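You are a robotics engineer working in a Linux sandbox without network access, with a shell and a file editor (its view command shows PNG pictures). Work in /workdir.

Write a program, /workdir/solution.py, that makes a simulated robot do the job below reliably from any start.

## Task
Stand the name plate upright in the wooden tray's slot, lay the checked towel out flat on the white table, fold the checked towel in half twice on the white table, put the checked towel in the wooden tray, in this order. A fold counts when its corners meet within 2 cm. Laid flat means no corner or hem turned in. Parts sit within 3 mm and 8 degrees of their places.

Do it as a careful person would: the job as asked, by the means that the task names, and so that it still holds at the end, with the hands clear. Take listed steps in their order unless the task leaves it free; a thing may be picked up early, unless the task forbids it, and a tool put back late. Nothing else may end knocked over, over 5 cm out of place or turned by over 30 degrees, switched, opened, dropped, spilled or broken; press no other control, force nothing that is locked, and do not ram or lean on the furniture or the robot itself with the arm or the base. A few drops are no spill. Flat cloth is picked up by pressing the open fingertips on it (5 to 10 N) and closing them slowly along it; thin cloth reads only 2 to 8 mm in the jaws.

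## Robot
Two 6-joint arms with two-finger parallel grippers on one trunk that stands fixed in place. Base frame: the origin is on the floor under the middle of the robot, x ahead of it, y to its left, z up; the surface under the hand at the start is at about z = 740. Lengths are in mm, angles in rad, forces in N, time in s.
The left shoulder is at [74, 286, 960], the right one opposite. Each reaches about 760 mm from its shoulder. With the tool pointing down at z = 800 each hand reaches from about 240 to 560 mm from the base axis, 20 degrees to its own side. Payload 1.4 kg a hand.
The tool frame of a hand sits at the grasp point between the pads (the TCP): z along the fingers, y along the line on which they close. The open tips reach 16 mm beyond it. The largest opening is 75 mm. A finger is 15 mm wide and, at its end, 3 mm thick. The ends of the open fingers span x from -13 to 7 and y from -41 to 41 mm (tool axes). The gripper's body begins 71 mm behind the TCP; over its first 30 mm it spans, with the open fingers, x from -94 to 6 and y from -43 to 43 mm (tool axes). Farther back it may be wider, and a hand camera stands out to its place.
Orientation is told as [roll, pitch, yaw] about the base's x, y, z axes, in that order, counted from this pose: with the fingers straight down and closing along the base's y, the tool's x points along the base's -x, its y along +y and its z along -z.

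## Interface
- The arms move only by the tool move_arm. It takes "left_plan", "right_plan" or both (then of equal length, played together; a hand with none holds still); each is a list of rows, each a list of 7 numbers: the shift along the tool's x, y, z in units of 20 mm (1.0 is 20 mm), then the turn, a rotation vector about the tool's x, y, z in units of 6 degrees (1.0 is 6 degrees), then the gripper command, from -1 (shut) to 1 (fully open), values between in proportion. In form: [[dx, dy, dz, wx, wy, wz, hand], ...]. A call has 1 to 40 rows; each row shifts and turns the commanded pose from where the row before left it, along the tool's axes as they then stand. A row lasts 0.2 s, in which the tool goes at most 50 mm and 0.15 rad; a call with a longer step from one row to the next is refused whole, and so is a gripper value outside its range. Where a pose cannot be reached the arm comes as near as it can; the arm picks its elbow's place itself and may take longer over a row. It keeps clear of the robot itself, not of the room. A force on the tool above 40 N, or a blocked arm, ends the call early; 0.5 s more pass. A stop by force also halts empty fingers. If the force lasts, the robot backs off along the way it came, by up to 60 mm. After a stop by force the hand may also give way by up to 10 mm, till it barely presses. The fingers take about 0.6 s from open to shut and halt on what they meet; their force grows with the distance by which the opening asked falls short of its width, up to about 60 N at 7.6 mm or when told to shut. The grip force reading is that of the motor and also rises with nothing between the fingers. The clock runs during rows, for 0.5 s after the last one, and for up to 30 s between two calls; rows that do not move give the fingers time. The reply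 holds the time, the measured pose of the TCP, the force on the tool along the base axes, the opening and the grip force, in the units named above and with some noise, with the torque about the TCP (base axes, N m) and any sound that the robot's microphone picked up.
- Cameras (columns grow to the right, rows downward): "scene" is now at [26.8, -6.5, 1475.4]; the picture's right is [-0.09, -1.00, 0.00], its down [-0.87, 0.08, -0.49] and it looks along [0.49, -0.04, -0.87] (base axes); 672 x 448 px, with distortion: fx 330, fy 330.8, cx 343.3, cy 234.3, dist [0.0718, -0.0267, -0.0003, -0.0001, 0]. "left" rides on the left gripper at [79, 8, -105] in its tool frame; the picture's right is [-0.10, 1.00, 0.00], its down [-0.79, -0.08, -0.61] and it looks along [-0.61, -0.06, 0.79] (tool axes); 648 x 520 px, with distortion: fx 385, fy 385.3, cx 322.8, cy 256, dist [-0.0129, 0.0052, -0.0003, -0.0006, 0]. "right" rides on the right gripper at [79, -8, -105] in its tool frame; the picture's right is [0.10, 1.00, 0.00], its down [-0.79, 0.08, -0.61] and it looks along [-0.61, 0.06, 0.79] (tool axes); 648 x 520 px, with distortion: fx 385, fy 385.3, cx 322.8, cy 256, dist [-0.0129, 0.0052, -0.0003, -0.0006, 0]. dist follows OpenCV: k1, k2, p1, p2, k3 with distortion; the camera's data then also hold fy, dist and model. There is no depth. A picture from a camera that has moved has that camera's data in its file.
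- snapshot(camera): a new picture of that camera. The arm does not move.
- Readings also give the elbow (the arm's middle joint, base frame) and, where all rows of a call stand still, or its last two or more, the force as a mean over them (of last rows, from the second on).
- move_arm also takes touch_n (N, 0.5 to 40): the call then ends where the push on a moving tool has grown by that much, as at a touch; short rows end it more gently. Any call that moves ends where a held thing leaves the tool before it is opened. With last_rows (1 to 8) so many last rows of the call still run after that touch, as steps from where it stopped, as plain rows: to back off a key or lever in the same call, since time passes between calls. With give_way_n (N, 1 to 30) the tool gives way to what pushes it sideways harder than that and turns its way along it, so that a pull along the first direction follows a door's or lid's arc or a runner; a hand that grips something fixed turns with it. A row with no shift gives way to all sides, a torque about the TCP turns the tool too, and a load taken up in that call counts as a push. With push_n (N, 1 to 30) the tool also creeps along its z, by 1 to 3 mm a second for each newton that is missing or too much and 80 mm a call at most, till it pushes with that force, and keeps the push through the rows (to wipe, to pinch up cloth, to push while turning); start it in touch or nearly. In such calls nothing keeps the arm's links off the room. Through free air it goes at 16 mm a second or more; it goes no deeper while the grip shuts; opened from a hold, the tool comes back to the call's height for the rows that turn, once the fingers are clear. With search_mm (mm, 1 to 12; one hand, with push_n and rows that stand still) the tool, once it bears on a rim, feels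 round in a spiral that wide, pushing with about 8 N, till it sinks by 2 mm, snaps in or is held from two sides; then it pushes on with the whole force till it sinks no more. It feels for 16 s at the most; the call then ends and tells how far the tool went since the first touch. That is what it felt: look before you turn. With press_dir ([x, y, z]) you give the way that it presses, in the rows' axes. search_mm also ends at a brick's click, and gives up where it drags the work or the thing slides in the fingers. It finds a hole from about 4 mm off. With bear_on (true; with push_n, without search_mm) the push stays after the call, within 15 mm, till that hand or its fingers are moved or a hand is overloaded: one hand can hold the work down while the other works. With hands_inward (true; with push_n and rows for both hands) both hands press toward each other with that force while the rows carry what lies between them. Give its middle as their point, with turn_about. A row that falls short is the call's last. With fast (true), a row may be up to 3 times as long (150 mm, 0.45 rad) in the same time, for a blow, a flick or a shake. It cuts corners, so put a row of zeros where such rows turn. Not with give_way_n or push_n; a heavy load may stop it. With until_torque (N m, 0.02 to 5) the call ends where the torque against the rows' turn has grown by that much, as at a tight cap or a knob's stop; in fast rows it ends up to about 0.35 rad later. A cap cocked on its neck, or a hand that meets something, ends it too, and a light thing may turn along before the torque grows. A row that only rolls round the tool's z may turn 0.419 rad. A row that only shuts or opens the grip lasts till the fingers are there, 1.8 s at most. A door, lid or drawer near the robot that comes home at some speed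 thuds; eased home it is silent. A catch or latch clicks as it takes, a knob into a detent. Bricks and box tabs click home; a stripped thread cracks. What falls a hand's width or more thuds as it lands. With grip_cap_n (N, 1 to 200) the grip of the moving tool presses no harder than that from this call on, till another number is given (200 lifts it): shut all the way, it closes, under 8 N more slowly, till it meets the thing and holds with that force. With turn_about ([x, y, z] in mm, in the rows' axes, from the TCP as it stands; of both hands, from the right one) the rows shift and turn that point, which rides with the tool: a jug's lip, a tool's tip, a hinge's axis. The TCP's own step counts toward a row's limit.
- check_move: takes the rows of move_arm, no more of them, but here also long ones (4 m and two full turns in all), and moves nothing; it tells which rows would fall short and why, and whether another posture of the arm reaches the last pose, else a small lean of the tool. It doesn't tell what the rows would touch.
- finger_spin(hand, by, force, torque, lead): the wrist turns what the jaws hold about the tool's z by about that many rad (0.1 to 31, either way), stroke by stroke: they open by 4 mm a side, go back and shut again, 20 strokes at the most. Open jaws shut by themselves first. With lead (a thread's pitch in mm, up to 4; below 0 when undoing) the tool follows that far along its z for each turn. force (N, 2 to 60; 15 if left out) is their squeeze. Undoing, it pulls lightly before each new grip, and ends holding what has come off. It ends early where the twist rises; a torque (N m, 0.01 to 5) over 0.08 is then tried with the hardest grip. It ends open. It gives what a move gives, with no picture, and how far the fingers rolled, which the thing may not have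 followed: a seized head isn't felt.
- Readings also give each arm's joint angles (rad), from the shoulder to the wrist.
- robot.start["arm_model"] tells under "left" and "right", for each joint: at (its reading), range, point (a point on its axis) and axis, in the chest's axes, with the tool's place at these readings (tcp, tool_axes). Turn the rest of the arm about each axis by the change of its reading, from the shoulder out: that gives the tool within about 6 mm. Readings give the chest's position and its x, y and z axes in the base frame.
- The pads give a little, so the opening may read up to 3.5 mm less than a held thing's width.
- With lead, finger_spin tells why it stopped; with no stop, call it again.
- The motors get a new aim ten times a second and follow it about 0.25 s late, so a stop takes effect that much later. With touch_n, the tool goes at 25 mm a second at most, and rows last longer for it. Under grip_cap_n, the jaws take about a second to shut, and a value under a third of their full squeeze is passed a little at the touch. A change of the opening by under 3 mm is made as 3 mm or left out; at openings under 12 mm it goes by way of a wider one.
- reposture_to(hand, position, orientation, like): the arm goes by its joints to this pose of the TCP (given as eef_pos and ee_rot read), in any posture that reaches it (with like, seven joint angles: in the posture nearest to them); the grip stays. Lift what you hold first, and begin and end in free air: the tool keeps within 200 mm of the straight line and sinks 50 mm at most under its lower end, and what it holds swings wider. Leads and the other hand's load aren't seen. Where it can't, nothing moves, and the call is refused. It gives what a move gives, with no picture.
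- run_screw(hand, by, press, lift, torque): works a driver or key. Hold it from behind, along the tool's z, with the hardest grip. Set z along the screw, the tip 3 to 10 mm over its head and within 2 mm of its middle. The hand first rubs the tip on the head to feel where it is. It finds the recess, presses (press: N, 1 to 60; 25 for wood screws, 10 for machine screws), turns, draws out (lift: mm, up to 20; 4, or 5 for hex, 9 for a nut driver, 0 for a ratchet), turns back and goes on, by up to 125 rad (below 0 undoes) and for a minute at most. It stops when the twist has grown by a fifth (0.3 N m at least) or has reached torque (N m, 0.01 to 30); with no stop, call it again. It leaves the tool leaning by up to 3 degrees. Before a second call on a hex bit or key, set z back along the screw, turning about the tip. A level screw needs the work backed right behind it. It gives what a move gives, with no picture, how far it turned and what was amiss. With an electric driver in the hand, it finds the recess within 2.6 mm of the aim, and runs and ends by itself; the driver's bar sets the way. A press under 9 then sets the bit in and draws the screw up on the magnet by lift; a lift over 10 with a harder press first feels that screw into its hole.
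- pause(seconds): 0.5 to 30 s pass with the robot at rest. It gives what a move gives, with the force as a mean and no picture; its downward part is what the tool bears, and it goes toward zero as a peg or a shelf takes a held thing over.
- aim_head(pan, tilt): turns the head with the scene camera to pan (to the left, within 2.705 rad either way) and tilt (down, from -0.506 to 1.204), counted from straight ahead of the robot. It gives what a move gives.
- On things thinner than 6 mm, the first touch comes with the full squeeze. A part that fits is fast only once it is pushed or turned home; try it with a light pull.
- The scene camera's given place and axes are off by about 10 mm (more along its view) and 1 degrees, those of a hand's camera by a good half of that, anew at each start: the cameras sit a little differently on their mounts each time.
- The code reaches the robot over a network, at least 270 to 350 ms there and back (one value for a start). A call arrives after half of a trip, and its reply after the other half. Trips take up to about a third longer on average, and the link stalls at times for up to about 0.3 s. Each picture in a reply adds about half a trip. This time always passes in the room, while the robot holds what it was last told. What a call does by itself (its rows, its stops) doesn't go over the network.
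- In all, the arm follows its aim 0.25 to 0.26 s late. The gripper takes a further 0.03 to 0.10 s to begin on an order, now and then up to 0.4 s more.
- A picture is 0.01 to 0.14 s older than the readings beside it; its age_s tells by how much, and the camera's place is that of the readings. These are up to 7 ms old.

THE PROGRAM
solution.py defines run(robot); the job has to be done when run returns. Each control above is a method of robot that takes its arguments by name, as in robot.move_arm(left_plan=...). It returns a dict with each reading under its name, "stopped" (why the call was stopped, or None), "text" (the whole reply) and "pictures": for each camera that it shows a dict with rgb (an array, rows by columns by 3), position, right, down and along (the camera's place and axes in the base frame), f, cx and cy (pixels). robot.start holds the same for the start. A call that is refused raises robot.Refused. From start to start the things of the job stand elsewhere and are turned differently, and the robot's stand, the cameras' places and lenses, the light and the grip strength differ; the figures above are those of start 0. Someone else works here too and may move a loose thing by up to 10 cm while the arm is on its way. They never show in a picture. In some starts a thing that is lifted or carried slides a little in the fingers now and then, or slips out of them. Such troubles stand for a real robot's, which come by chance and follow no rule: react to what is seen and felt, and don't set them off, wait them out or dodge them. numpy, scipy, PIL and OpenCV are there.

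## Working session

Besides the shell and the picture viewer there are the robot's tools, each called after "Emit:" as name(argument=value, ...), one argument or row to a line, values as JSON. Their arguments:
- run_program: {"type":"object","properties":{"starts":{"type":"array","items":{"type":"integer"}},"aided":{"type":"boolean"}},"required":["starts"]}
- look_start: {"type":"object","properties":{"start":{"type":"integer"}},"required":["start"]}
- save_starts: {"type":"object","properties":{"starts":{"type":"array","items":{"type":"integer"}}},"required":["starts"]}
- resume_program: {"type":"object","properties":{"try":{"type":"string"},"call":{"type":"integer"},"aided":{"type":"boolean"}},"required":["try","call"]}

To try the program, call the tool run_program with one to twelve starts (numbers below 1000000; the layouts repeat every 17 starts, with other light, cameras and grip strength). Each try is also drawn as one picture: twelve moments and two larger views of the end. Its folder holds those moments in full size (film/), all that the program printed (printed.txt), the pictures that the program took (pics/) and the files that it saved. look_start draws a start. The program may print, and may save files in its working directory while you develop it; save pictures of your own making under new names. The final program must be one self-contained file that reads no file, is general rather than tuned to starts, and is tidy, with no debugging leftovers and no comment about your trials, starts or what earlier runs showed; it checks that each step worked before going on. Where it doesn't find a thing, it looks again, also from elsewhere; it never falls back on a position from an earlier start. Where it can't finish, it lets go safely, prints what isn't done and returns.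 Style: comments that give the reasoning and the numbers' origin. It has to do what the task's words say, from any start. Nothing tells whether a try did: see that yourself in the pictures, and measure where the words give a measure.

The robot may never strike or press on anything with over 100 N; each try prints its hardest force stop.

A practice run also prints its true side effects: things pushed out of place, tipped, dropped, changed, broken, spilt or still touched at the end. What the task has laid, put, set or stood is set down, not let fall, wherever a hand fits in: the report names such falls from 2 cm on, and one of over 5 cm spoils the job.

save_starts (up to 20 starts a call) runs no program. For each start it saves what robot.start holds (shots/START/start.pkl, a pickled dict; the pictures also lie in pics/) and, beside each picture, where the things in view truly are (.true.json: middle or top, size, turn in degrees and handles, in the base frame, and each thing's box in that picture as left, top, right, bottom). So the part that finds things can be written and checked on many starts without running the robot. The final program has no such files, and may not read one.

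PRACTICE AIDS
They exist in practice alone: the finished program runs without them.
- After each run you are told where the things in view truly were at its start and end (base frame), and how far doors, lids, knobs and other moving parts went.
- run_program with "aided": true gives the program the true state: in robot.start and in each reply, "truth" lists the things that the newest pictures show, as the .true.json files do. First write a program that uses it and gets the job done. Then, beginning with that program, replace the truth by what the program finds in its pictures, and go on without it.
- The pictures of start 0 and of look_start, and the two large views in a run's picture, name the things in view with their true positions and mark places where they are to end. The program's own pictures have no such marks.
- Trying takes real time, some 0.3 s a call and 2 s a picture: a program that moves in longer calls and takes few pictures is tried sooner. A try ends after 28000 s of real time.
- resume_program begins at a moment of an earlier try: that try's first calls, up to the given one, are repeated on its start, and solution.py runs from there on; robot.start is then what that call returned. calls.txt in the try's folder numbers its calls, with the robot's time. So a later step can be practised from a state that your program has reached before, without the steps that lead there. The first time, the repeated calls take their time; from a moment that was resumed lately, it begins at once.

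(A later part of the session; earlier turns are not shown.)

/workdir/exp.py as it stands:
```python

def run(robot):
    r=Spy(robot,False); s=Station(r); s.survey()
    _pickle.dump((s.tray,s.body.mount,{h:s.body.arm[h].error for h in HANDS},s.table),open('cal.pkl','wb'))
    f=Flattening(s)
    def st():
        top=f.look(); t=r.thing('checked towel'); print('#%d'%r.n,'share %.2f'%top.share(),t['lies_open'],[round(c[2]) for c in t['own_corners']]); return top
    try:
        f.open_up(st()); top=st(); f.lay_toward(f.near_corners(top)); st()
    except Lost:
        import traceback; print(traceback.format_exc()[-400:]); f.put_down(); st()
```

Emit:
run_program(
  starts=[0,3,7,8,11,14],
  aided=true,
)

```text
start 0: the program crashed; ended at 131 s after 51 calls; force stops 0; side effects: linen towel is still touched; picture: runs/033_start0/film.png
truly, at the start (base frame, mm): name plate middle [210.0, -448.0, 768.0], turned -102.0 degrees; checked towel middle [447.0, 238.0, 759.0], its own corners [[408.0, 245.0, 741.0], [339.0, 164.0, 770.0], [445.0, 144.0, 741.0], [608.0, 287.0, 741.0]], 30% lying open; white table top [480.0, -55.0, 740.0], turned -90.0 degrees; linen tray top [470.0, -420.0, 746.0], turned -90.0 degrees; wooden tray middle [461.0, -420.0, 755.0], turned -90.0 degrees
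truly, at the end (base frame, mm): name plate middle [210.0, -448.0, 768.0], turned -102.0 degrees; checked towel middle [459.0, 114.0, 1087.0], its own corners [[441.0, 114.0, 837.0], [397.0, 143.0, 955.0], [416.0, 85.0, 1244.0], [477.0, 98.0, 1085.0]], 8% lying open; white table top [480.0, -55.0, 740.0], turned -90.0 degrees; linen tray top [470.0, -420.0, 746.0], turned -90.0 degrees
#27 share 0.27 0.3 [741, 770, 741, 741]
pinch {'left': (array([384., 206.]), -74, 3.0)}
pinch {'right': (array([464.,  25.]), 15, 3.0)}
  span 235 lag 1.9  span 257 lag 6.7  span 279 lag 19.4
Traceback (most recent call last):
  File "solution.py", line 1339, in run
    f.open_up(st()); top=st(); f.lay_toward(f.near_corners(top)); st()
    ~~~~~~~~~^^^^^^
  File "solution.py", line 1244, in open_up
    span = self.trail(hand)
  File "solution.py", line 1234, in trail
    point = self.pinch_roughly(OTHER[hand], self.look(), lambda points: np.linalg.norm(points - here, axis=1), here)
  File "solution.py", line 1149, in pinch_roughly
    raise Trouble("the towel is out of reach")
<run_path>.Trouble: the towel is out of reach

start 3: the program ran to its end; ended at 161 s after 66 calls; force stops 0; side effects: none; picture: runs/033_start3/film.png
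truly, at the start (base frame, mm): name plate middle [210.0, -361.0, 768.0], turned -75.0 degrees; checked towel middle [397.0, 238.0, 759.0], its own corners [[358.0, 245.0, 741.0], [289.0, 164.0, 770.0], [395.0, 144.0, 741.0], [558.0, 287.0, 741.0]], 30% lying open; white table top [430.0, -55.0, 740.0], turned -90.0 degrees; linen tray top [420.0, -420.0, 746.0], turned -90.0 degrees; wooden tray middle [411.0, -420.0, 755.0], turned -90.0 degrees
truly, at the end (base frame, mm): name plate middle [210.0, -361.0, 768.0], turned -75.0 degrees; checked towel middle [461.0, 17.0, 757.0], its own corners [[492.0, 147.0, 746.0], [466.0, 95.0, 744.0], [464.0, 28.0, 746.0], [440.0, -123.0, 741.0]], 29% lying open; white table top [430.0, -55.0, 740.0], turned -90.0 degrees; linen tray top [420.0, -420.0, 746.0], turned -90.0 degrees; wooden tray middle [411.0, -420.0, 755.0], turned -90.0 degrees
#27 share 0.26 0.3 [741, 770, 741, 741]
pinch {'left': (array([330., 206.]), -73, 3.5)}
pinch {'right': (array([477.,  -3.]), 17, 2.7)}
  span 265 lag 1.4  span 287 lag 3.6  span 309 lag 6.0  span 331 lag 15.4
pinch {'left': (array([647., 227.]), -34, 0.0)}
pinch {'left': (array([647., 227.]), -34, 0.0)}
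    span = self.trail(hand)
  File "solution.py", line 1234, in trail
    point = self.pinch_roughly(OTHER[hand], self.look(), lambda points: np.linalg.norm(points - here, axis=1), here)
  File "solution.py", line 1147, in pinch_roughly
    self.pinch({hand: pose}, {hand: inward})
    ~~~~~~~~~~^^^^^^^^^^^^^^^^^^^^^^^^^^^^^^
  File "solution.py", line 1129, in pinch
    raise Lost
<run_path>.Lost

#66 share 0.25 0.29 [746, 744, 746, 741]

start 7: the program crashed; ended at 95 s after 37 calls; force stops 0; side effects: linen towel is still touched; picture: runs/033_start7/film.png
truly, at the start (base frame, mm): name plate middle [358.0, -180.0, 768.0], turned -115.0 degrees; checked towel middle [547.0, 388.0, 759.0], its own corners [[508.0, 395.0, 741.0], [439.0, 314.0, 770.0], [545.0, 294.0, 741.0], [708.0, 437.0, 741.0]], 30% lying open; white table top [580.0, 95.0, 740.0], turned -90.0 degrees; linen tray top [570.0, -270.0, 746.0], turned -90.0 degrees; wooden tray middle [561.0, -270.0, 755.0], turned -90.0 degrees
truly, at the end (base frame, mm): name plate middle [358.0, -180.0, 768.0], turned -115.0 degrees; checked towel middle [432.0, 319.0, 752.0], its own corners [[414.0, 376.0, 751.0], [465.0, 434.0, 767.0], [515.0, 140.0, 741.0], [498.0, 262.0, 741.0]], 22% lying open; white table top [580.0, 95.0, 740.0], turned -90.0 degrees; linen tray top [570.0, -270.0, 746.0], turned -90.0 degrees
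#27 share 0.25 0.3 [741, 770, 741, 741]
pinch {'left': (array([482., 360.]), -72, 6.4)}
Traceback (most recent call last):
  File "solution.py", line 1339, in run
    f.open_up(st()); top=st(); f.lay_toward(f.near_corners(top)); st()
    ~~~~~~~~~^^^^^^
  File "solution.py", line 1244, in open_up
    span = self.trail(hand)
  File "solution.py", line 1234, in trail
    point = self.pinch_roughly(OTHER[hand], self.look(), lambda points: np.linalg.norm(points - here, axis=1), here)
  File "solution.py", line 1149, in pinch_roughly
    raise Trouble("the towel is out of reach")
<run_path>.Trouble: the towel is out of reach

start 8: the program ran to its end; ended at 160 s after 66 calls; force stops 0; side effects: none; picture: runs/033_start8/film.png
truly, at the start (base frame, mm): name plate middle [329.0, -442.0, 768.0], turned -107.0 degrees; checked towel middle [497.0, 188.0, 759.0], its own corners [[458.0, 195.0, 741.0], [389.0, 114.0, 770.0], [495.0, 94.0, 741.0], [658.0, 237.0, 741.0]], 30% lying open; white table top [530.0, -105.0, 740.0], turned -90.0 degrees; linen tray top [520.0, -470.0, 746.0], turned -90.0 degrees; wooden tray middle [511.0, -470.0, 755.0], turned -90.0 degrees
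truly, at the end (base frame, mm): name plate middle [329.0, -442.0, 768.0], turned -107.0 degrees; checked towel middle [442.0, 17.0, 758.0], its own corners [[549.0, 92.0, 741.0], [468.0, 81.0, 741.0], [420.0, -64.0, 760.0], [437.0, -124.0, 741.0]], 25% lying open; white table top [530.0, -105.0, 740.0], turned -90.0 degrees; linen tray top [520.0, -470.0, 746.0], turned -90.0 degrees; wooden tray middle [511.0, -470.0, 755.0], turned -90.0 degrees
#27 share 0.26 0.3 [741, 770, 741, 741]
pinch {'left': (array([434., 166.]), -74, 3.4)}
pinch {'right': (array([467.,   1.]), 13, 3.4)}
  span 251 lag 3.7  span 273 lag 6.0  span 295 lag 16.8
pinch {'left': (array([651., 279.]), -24, 0.0)}
pinch {'left': (array([651., 279.]), -24, 0.0)}
    span = self.trail(hand)
  File "solution.py", line 1234, in trail
    point = self.pinch_roughly(OTHER[hand], self.look(), lambda points: np.linalg.norm(points - here, axis=1), here)
  File "solution.py", line 1147, in pinch_roughly
    self.pinch({hand: pose}, {hand: inward})
    ~~~~~~~~~~^^^^^^^^^^^^^^^^^^^^^^^^^^^^^^
  File "solution.py", line 1129, in pinch
    raise Lost
<run_path>.Lost

#66 share 0.21 0.25 [741, 741, 760, 741]

start 11: the program crashed; ended at 98 s after 37 calls; force stops 0; side effects: linen towel is still touched; picture: runs/033_start11/film.png
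truly, at the start (base frame, mm): name plate middle [181.0, -220.0, 768.0], turned -94.0 degrees; checked towel middle [397.0, 388.0, 759.0], its own corners [[358.0, 395.0, 741.0], [289.0, 314.0, 770.0], [395.0, 294.0, 741.0], [558.0, 437.0, 741.0]], 30% lying open; white table top [430.0, 95.0, 740.0], turned -90.0 degrees; linen tray top [420.0, -270.0, 746.0], turned -90.0 degrees; wooden tray middle [411.0, -270.0, 755.0], turned -90.0 degrees
truly, at the end (base frame, mm): name plate middle [181.0, -220.0, 768.0], turned -94.0 degrees; checked towel middle [437.0, 326.0, 757.0], its own corners [[401.0, 354.0, 744.0], [440.0, 370.0, 820.0], [449.0, 180.0, 741.0], [478.0, 206.0, 742.0]], 20% lying open; white table top [430.0, 95.0, 740.0], turned -90.0 degrees; linen tray top [420.0, -270.0, 746.0], turned -90.0 degrees; wooden tray middle [411.0, -270.0, 755.0], turned -90.0 degrees
#27 share 0.27 0.3 [741, 770, 741, 741]
pinch {'left': (array([338., 358.]), -74, 3.2)}
Traceback (most recent call last):
  File "solution.py", line 1339, in run
    f.open_up(st()); top=st(); f.lay_toward(f.near_corners(top)); st()
    ~~~~~~~~~^^^^^^
  File "solution.py", line 1244, in open_up
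    span = self.trail(hand)
  File "solution.py", line 1234, in trail
    point = self.pinch_roughly(OTHER[hand], self.look(), lambda points: np.linalg.norm(points - here, axis=1), here)
  File "solution.py", line 1149, in pinch_roughly
    raise Trouble("the towel is out of reach")
<run_path>.Trouble: the towel is out of reach

start 14: the program crashed; ended at 99 s after 37 calls; force stops 0; side effects: linen towel is still touched; picture: runs/033_start14/film.png
truly, at the start (base frame, mm): name plate middle [335.0, -290.0, 768.0], turned -83.0 degrees; checked towel middle [547.0, 338.0, 759.0], its own corners [[508.0, 345.0, 741.0], [439.0, 264.0, 770.0], [545.0, 244.0, 741.0], [708.0, 387.0, 741.0]], 30% lying open; white table top [580.0, 45.0, 740.0], turned -90.0 degrees; linen tray top [570.0, -320.0, 746.0], turned -90.0 degrees; wooden tray middle [561.0, -320.0, 755.0], turned -90.0 degrees
truly, at the end (base frame, mm): name plate middle [335.0, -290.0, 768.0], turned -83.0 degrees; checked towel middle [438.0, 343.0, 757.0], its own corners [[379.0, 325.0, 768.0], [430.0, 359.0, 796.0], [468.0, 213.0, 741.0], [560.0, 372.0, 742.0]], 22% lying open; white table top [580.0, 45.0, 740.0], turned -90.0 degrees; linen tray top [570.0, -320.0, 746.0], turned -90.0 degrees; wooden tray middle [561.0, -320.0, 755.0], turned -90.0 degrees
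#27 share 0.26 0.3 [741, 770, 741, 741]
pinch {'left': (array([484., 300.]), -74, 3.0)}
Traceback (most recent call last):
  File "solution.py", line 1339, in run
    f.open_up(st()); top=st(); f.lay_toward(f.near_corners(top)); st()
    ~~~~~~~~~^^^^^^
  File "solution.py", line 1244, in open_up
    span = self.trail(hand)
  File "solution.py", line 1234, in trail
    point = self.pinch_roughly(OTHER[hand], self.look(), lambda points: np.linalg.norm(points - here, axis=1), here)
  File "solution.py", line 1149, in pinch_roughly
    raise Trouble("the towel is out of reach")
<run_path>.Trouble: the towel is out of reach
```

```bash
cd /workdir && ls && wc -l src/*.py exp.py
```

```text
__pycache__
core0.py
exp.py
exp_plate.py
expc.py
pics
runs
shots
solution.py
src
start0
tmp
tools
  365 src/a_core.py
  155 src/b_tray.py
  154 src/c_plate.py
  120 src/d_towel.py
   42 src/dev.py
  272 src/j_job.py
  222 src/k_cloth.py
   11 exp.py
 1341 total
```

```bash
cd /workdir && cat src/a_core.py
```

```text
import numpy as np
import cv2
from scipy import ndimage, optimize
from scipy.spatial.transform import Rotation

HANDS = ("left", "right")
SIDE = {"left": 1.0, "right": -1.0}
OTHER = {"left": "right", "right": "left"}
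UP = np.array([0.0, 0.0, 1.0])
TABLE_Z = 740.0                       # given height of the work surface
TIP = 16.0                            # the fingertips reach this far beyond the TCP
OPEN_MM = 75.0
DOWN = np.diag([-1.0, 1.0, -1.0])     # tool axes at roll = pitch = yaw = 0
HAND_HULL = np.array([(x, y, z) for y in (-50, 50) for x, z in ((-94, -71), (6, -71), (100, -100))])  # body, camera


class Trouble(Exception):
    """A step cannot be done."""


# ---------------------------------------------------------------- geometry

def vec(*v):
    return np.array(v, float)


def norm(v):
    return float(np.linalg.norm(v))


def unit(v):
    return np.asarray(v, float) / max(norm(v), 1e-9)


def at_height(p, z):
    return vec(p[0], p[1], z)


def heading(v):
    return float(np.arctan2(v[1], v[0]))


def along(angle):
    return vec(np.cos(angle), np.sin(angle), 0.0)


def wrap(angle, period=2 * np.pi):
    return (angle + period / 2) % period - period / 2


def rot(v):
    return Rotation.from_rotvec(v).as_matrix()


def rotvec(R):
    return Rotation.from_matrix(R).as_rotvec()


def tool_down(yaw, lean=0.0, roll=0.0):
    """Fingers down with the hand camera looking toward yaw; lean swings the fingertips
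    that way (about the closing line), roll swings them to the left of it."""
    cy, sy, cl, sl, cr, sr = np.cos(yaw), np.sin(yaw), np.cos(lean), np.sin(lean), np.cos(roll), np.sin(roll)
    return (np.array([[cy, -sy, 0], [sy, cy, 0], [0, 0, 1]]) @ np.array([[cl, 0, -sl], [0, 1, 0], [sl, 0, cl]])
            @ np.array([[1, 0, 0], [0, cr, -sr], [0, sr, cr]]) @ DOWN)


# ---------------------------------------------------------------- arm kinematics

class Arm:
    """Closed-form kinematics; the lengths and limits are taken from the robot's arm_model.
    Joints here: azimuth, shoulder, elbow, wrist pitch, wrist side tilt, roll."""

    def __init__(self, model, chest):
        point, axis = np.array(model["point"]) + chest, np.array(model["axis"])
        at, limits = np.array(model["at"]), np.array(model["range"])
        self.base = at_height(point[0], point[1][2])
        self.offset = norm(point[1] - self.base)
        self.upper, self.fore = norm(point[3] - point[1]), norm(point[4] - point[3])
        self.crank = at[1] + at[3] - np.arccos((point[4] - point[3])[2] / self.fore)
        wrist = point[6] + axis[6] * ((point[5] - point[6]) @ axis[6])
        self.link = norm(wrist - point[4])
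        self.tcp = np.array(model["tool_axes"]) @ (np.array(model["tcp"]) + chest - wrist)
        self.limits = np.array([[-2.5, 2.5], limits[1], limits[3], limits[4],
                                limits[5] - np.pi / 2, limits[6]])
        self.error = np.zeros(6)

    def points(self, q):
        """Shoulder, elbow, wrist pitch joint and wrist centre."""
        out = along(q[0])
        pts = [self.base + self.offset * out]
        for length, a in ((self.upper, q[1]), (self.fore, q[1] + q[2] - self.crank),
                          (self.link, q[1] + q[2] + q[3])):
            pts.append(pts[-1] + length * (out * np.sin(a) + UP * np.cos(a)))
        return pts

    def pose(self, q):
        R = self.axes(q[0], q[1] + q[2] + q[3], q[4], q[5])
        return self.points(q)[3] + R @ self.tcp, R

    @staticmethod
    def axes(azimuth, pitch, side, roll):
        return rot(UP * azimuth) @ Rotation.from_euler("YXZ", [pitch, side, roll]).as_matrix()

    def angles(self, p, R):
        """The inverse of axes."""
        azimuth = heading(p - R @ self.tcp - self.base)
        c, s = np.cos(azimuth), np.sin(azimuth)
        M = np.array([[c, s, 0], [-s, c, 0], [0, 0, 1]]) @ R
        return vec(azimuth, np.arctan2(M[0, 2], M[2, 2]) % (2 * np.pi),
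                   -np.arcsin(np.clip(M[1, 2], -1, 1)), np.arctan2(M[1, 0], M[1, 1]))

    def true(self, p, R, sign=1.0):
        """Where the hand is when it reads (p, R): each joint's reading is off by a steady angle."""
        q = self.joints(p, R)
        return (p, R) if q is None else self.pose(q + sign * self.error)

    def read(self, p, R):
        return self.true(p, R, -1.0)

    def joints(self, p, R):
        """The elbow-up solution, or None beyond the arm's length."""
        w = p - R @ self.tcp - self.base
        azimuth, pitch, side, roll = self.angles(p, R)
        r = np.hypot(w[0], w[1]) - self.offset - self.link * np.sin(pitch)
        z = w[2] - self.link * np.cos(pitch)
        bend = (r * r + z * z - self.upper ** 2 - self.fore ** 2) / (2 * self.upper * self.fore)
        if abs(bend) >= 1:
            return None
        bend = np.arccos(bend)
        shoulder = np.arctan2(r, z) - np.arctan2(self.fore * np.sin(bend), self.upper + self.fore * np.cos(bend))
        elbow = bend + self.crank
        return vec(azimuth, shoulder, elbow, pitch - shoulder - elbow, side, roll)

    def margin(self, p, R):
        """Rad left to the nearest joint limit; a nearly straight elbow counts as one."""
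        q = self.joints(p, R)
        if q is None:
            return -1.0
        q = q - self.error
        return float(min((q - self.limits[:, 0]).min(), (self.limits[:, 1] - q).min(),
                         q[2] - self.crank - 0.3))

    def reach(self, tip, yaw, lean=0.0, on_table=False, yaw_cost=1.0):
        """The pose with the fingertips at tip that is nearest to the wished yaw and lean.
        On the table both tips must be level, and beyond 38 degrees of lean the camera would touch."""
        leans = np.arange(-10, 39, 4) if on_table else np.arange(-10, 91, 8)
        rolls = [0] if on_table else np.arange(-60, 61, 10)
        grid = np.radians([(t, l, r) for t in np.arange(-90, 91, 10) for l in leans for r in rolls])
        grid = np.vstack([[0, lean, 0], grid])
        cost = (yaw_cost * grid[:, 0]) ** 2 + (grid[:, 1] - lean) ** 2 + 1.5 * grid[:, 2] ** 2
        for turn, tilt, roll in grid[np.argsort(cost, kind="stable")]:
            R = tool_down(yaw + turn, tilt, roll)
            p = tip - TIP * R[:, 2]
            if self.margin(p, R) > 0.1 and (not on_table or self.margin(p + 60 * UP, R) > 0.05):
                return p, R
        return None

    def hold(self, tip, yaw, lean=0.0):
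        """The same for a hand that carries cloth. It gains reach by swinging its fingers away from the
        robot, if possible about the base's y, which doesn't twist a hem held between both hands."""
        outward = heading(tip - self.base)
        grid = np.array([(tilt, share * outward, turn) for tilt in np.radians(np.arange(0, 100, 5))
                         for share in (0, 0.35, 0.7, 1) for turn in np.radians(np.arange(-180, 180, 15))])
        cost = 0.3 * (grid[:, 0] - lean) ** 2 + 2 * (grid[:, 1] * np.sin(grid[:, 0])) ** 2 + grid[:, 2] ** 2
        for tilt, way, turn in grid[np.argsort(cost, kind="stable")]:
            R = rot(tilt * along(way - np.pi / 2)) @ tool_down(yaw + turn)
            p = tip - TIP * R[:, 2]
            if self.margin(p, R) > 0.12 and (p + HAND_HULL @ R.T)[:, 2].min() > TABLE_Z + 15:
                return p, R
        return None


# ---------------------------------------------------------------- cameras

class View:
    """A picture with the pinhole model of its camera (R: right, down, along as columns)."""

    def __init__(self, picture, camera="scene"):
        self.camera, self.tool, self.opening = camera, None, OPEN_MM
        self.rgb = np.ascontiguousarray(picture["rgb"][:, :, :3]).astype(np.uint8)
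        self.K = np.array([[picture["f"], 0, picture["cx"]],
                           [0, picture.get("fy", picture["f"]), picture["cy"]], [0, 0, 1.0]])
        self.dist = np.array(picture.get("dist", np.zeros(5)), float)
        axes = np.array([picture["right"], picture["down"], picture["along"]], float).T
        self.R = Rotation.from_matrix(axes).as_matrix()
        self.p = np.array(picture["position"], float)
        self.given = self.p, self.R

    def hues(self, blur=0.8):
        """log(R/G) and log(G/B): shadows hardly change these."""
        f = cv2.GaussianBlur(self.rgb.astype(np.float32), (0, 0), blur) + 4
        return np.log(f[..., 0] / f[..., 1]), np.log(f[..., 1] / f[..., 2])

    def hidden(self):
        """The pixels that a hand camera's own fingers and gripper cover, with a margin."""
        mask = np.zeros(self.rgb.shape[:2], np.uint8)
        if self.tool is not None:
            p, R = self.tool
            for side in (-1, 1):
                finger = [(x, side * (self.opening / 2 + y), z) for x, y, z in
                          ((7, 0, 16), (7, 3, 16), (-13, 0, 16), (7, 27, -50), (-50, 0, -60), (7, 0, -75), (7, 20, -75))]
                cv2.fillConvexPoly(mask, cv2.convexHull(self.project(p + finger @ R.T).astype(np.int32)), 1)
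            mask[int(self.project(p + R @ vec(6, 0, -64))[1]):] = 1
        return cv2.dilate(mask, np.ones((13, 13), np.uint8)) > 0

    def inside(self, pixels, margin=0):
        rows, columns = self.rgb.shape[:2]
        return ((pixels >= margin) & (pixels <= vec(columns - 1, rows - 1) - margin)).all(-1)

    def project(self, points):
        points = np.asarray(points, float)
        c = (points - self.p) @ self.R
        depth = np.maximum(c[..., 2], 1e-3)
        x, y = c[..., 0] / depth, c[..., 1] / depth
        r2 = np.minimum(x * x + y * y, 2.2)       # the lens polynomial holds only within the picture
        k1, k2, p1, p2, k3 = self.dist[:5]
        gain = 1 + r2 * (k1 + r2 * (k2 + r2 * k3))
        u = x * gain + 2 * p1 * x * y + p2 * (r2 + 2 * x * x)
        v = y * gain + p1 * (r2 + 2 * y * y) + 2 * p2 * x * y
        return np.stack([self.K[0, 0] * u + self.K[0, 2], self.K[1, 1] * v + self.K[1, 2]], -1)

    def rays(self, pixels):
        pixels = np.asarray(pixels, float)
        flat = cv2.undistortPoints(pixels.reshape(-1, 1, 2), self.K, self.dist).reshape(-1, 2)
        d = np.c_[flat, np.ones(len(flat))] @ self.R.T
        return (d / np.linalg.norm(d, axis=1, keepdims=True)).reshape(pixels.shape[:-1] + (3,))

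    def on_level(self, pixels, z):
        d = self.rays(pixels)
        return self.p + d * ((z - self.p[2]) / np.minimum(d[..., 2], -1e-3))[..., None]


# ---------------------------------------------------------------- motion

ROW_MM, ROW_RAD = 20.0, np.radians(6.0)      # the units of a move_arm row


class Body:
    """Moves the arms to poses in the base frame. Rows are relative, so the commanded pose
    (aim) is kept here; it differs from the measured one when a hand presses on something."""

    def __init__(self, robot):
        self.robot, self.now = robot, robot.start
        chest = np.array(self.now["chest position"], float)
        self.arm = {h: Arm(robot.start["arm_model"][h], chest) for h in HANDS}
        self.grip = {h: 1.0 for h in HANDS}
        self.told = {h: self.reading(h) for h in HANDS}
        self.mount = {camera: np.zeros(6) for camera in ("scene",) + HANDS}    # shift and turn, camera axes
        self.seat = {}                                                         # hand cameras, tool axes
        for hand in HANDS:
            view, (p, R) = View(robot.start["pictures"][hand]), self.reading(hand)
            self.seat[hand] = R.T @ (view.p - p), R.T @ view.R

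    def reading(self, hand):
        R = Rotation.from_euler("xyz", self.now[hand + "_ee_rot"]).as_matrix() @ DOWN
        return np.array(self.now[hand + "_eef_pos"], float), R

    def pose(self, hand):
        return self.arm[hand].true(*self.reading(hand))

    def aim(self, hand):
        return self.arm[hand].true(*self.told[hand])

    def tip(self, hand):
        p, R = self.pose(hand)
        return p + TIP * R[:, 2]

    def width(self, hand):
        return float(self.now[hand + "_grip_width"])

    def look(self, camera):
        view = View(self.robot.snapshot(camera=camera)["pictures"][camera], camera)
        if camera in HANDS:
            view.opening = self.width(camera)
        return self.correct(view)

    def correct(self, view):
        """Puts the view's camera where it truly is; a hand's view also gets the tool's pose."""
        p, R = view.given
        if view.camera in HANDS:
            shift, turn = self.seat[view.camera]
            view.tool = self.arm[view.camera].true(p - R @ turn.T @ shift, R @ turn.T)
            p, R = view.tool[0] + view.tool[1] @ shift, view.tool[1] @ turn
        mount = self.mount[view.camera]
        view.p, view.R = p + R @ mount[:3], R @ rot(mount[3:])
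        return view

    def play(self, paths, **options):
        """paths: for each hand a list of (position, axes, grip), one for each row."""
        count = max(len(path) for path in paths.values())
        paths = {h: [(*self.arm[h].read(p, R), grip) for p, R, grip in path] for h, path in paths.items()}
        plans = {}
        for hand, path in paths.items():
            p0, R0 = self.told[hand]
            rows = []
            for p, R, grip in list(path) + [path[-1]] * (count - len(path)):
                row = np.r_[R0.T @ (p - p0) / ROW_MM, rotvec(R0.T @ R) / ROW_RAD, np.clip(grip, -1, 1)]
                rows.append([float(x) for x in row])
                p0, R0 = p, R
            plans[hand] = rows
        for first in range(0, count, 40):
            part = {hand + "_plan": rows[first:first + 40] for hand, rows in plans.items()}
            self.now = self.robot.move_arm(**part, **options)
            for hand in plans:
                self.grip[hand] = part[hand + "_plan"][-1][6]
            if self.now["stopped"]:
                break
        for hand, path in paths.items():
            p, R = self.reading(hand)
            astray = norm(p - path[-1][0]) > 35 or norm(rotvec(R.T @ path[-1][1])) > 0.12
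            self.told[hand] = (p, R) if self.now["stopped"] or astray else path[-1][:2]
        return self.now["stopped"]

    def route(self, hand, start, goal, count, by_joints):
        """count poses from start to goal, on a straight line or evenly in the joints."""
        arm = self.arm[hand]
        steps = np.arange(1, count + 1) / count
        if by_joints:
            q0, q1 = arm.joints(*start), arm.joints(*goal)
            if q0 is not None and q1 is not None:
                return [arm.pose(q0 + s * (q1 - q0)) for s in steps]
        turn = rotvec(start[1].T @ goal[1])
        return [(start[0] + s * (goal[0] - start[0]), start[1] @ rot(s * turn)) for s in steps]

    def move(self, goals, step=40.0, by_joints=False, grip=None, rest=0, **options):
        """goals: for each hand a pose or a list of poses, passed together, at step mm a row."""
        goals = {h: g if isinstance(g, list) else [g] for h, g in goals.items()}
        last = {h: self.aim(h) for h in goals}
        paths = {h: [] for h in goals}
        for k in range(max(len(g) for g in goals.values())):
            ends = {h: g[min(k, len(g) - 1)] for h, g in goals.items()}
            count = 1
            while True:
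                legs = {h: self.route(h, last[h], ends[h], count, by_joints) for h in goals}
                over = max(max(norm(b[0] - a[0]) / step, norm(rotvec(a[1].T @ b[1])) / 0.14)
                           for h, leg in legs.items() for a, b in zip([last[h]] + leg, leg))
                if over <= 1.0:
                    break
                count = max(count + 1, int(count * over))
            for h, leg in legs.items():
                paths[h] += [(p, R, self.grip[h] if grip is None else grip) for p, R in leg]
            last = ends
        return self.play({h: path + path[-1:] * rest for h, path in paths.items()}, **options)

    def approach(self, hand, goal, back, distances):
        """Nears goal by way of these distances along back. Friction leaves the hand a few mm off its aim,
        by a lag that changes little while no joint turns back; each step makes up for most of the lag read."""
        self.move({hand: (goal[0] + distances[0] * back, goal[1])}, step=6, rest=1)
        for before, distance in zip(distances, distances[1:]):
            (p, R), (aim, axes) = self.pose(hand), self.aim(hand)
            lag = goal[0] + before * back - p
            self.move({hand: (aim + 0.75 * lag + (distance - before) * back, goal[1] @ R.T @ axes)}, step=6, rest=1)

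    def jaws(self, hands, grip, rows=4, rest=2, **options):
        """Brings the fingers to grip over that many rows while the arms stand still."""
        paths = {}
        for hand in hands:
            values = list(np.linspace(self.grip[hand], grip, rows + 1)[1:]) + [grip] * rest
            paths[hand] = [(*self.aim(hand), g) for g in values]
        return self.play(paths, **options)


def opening(mm):
    """The gripper command for that opening."""
    return 2.0 * mm / OPEN_MM - 1.0
```

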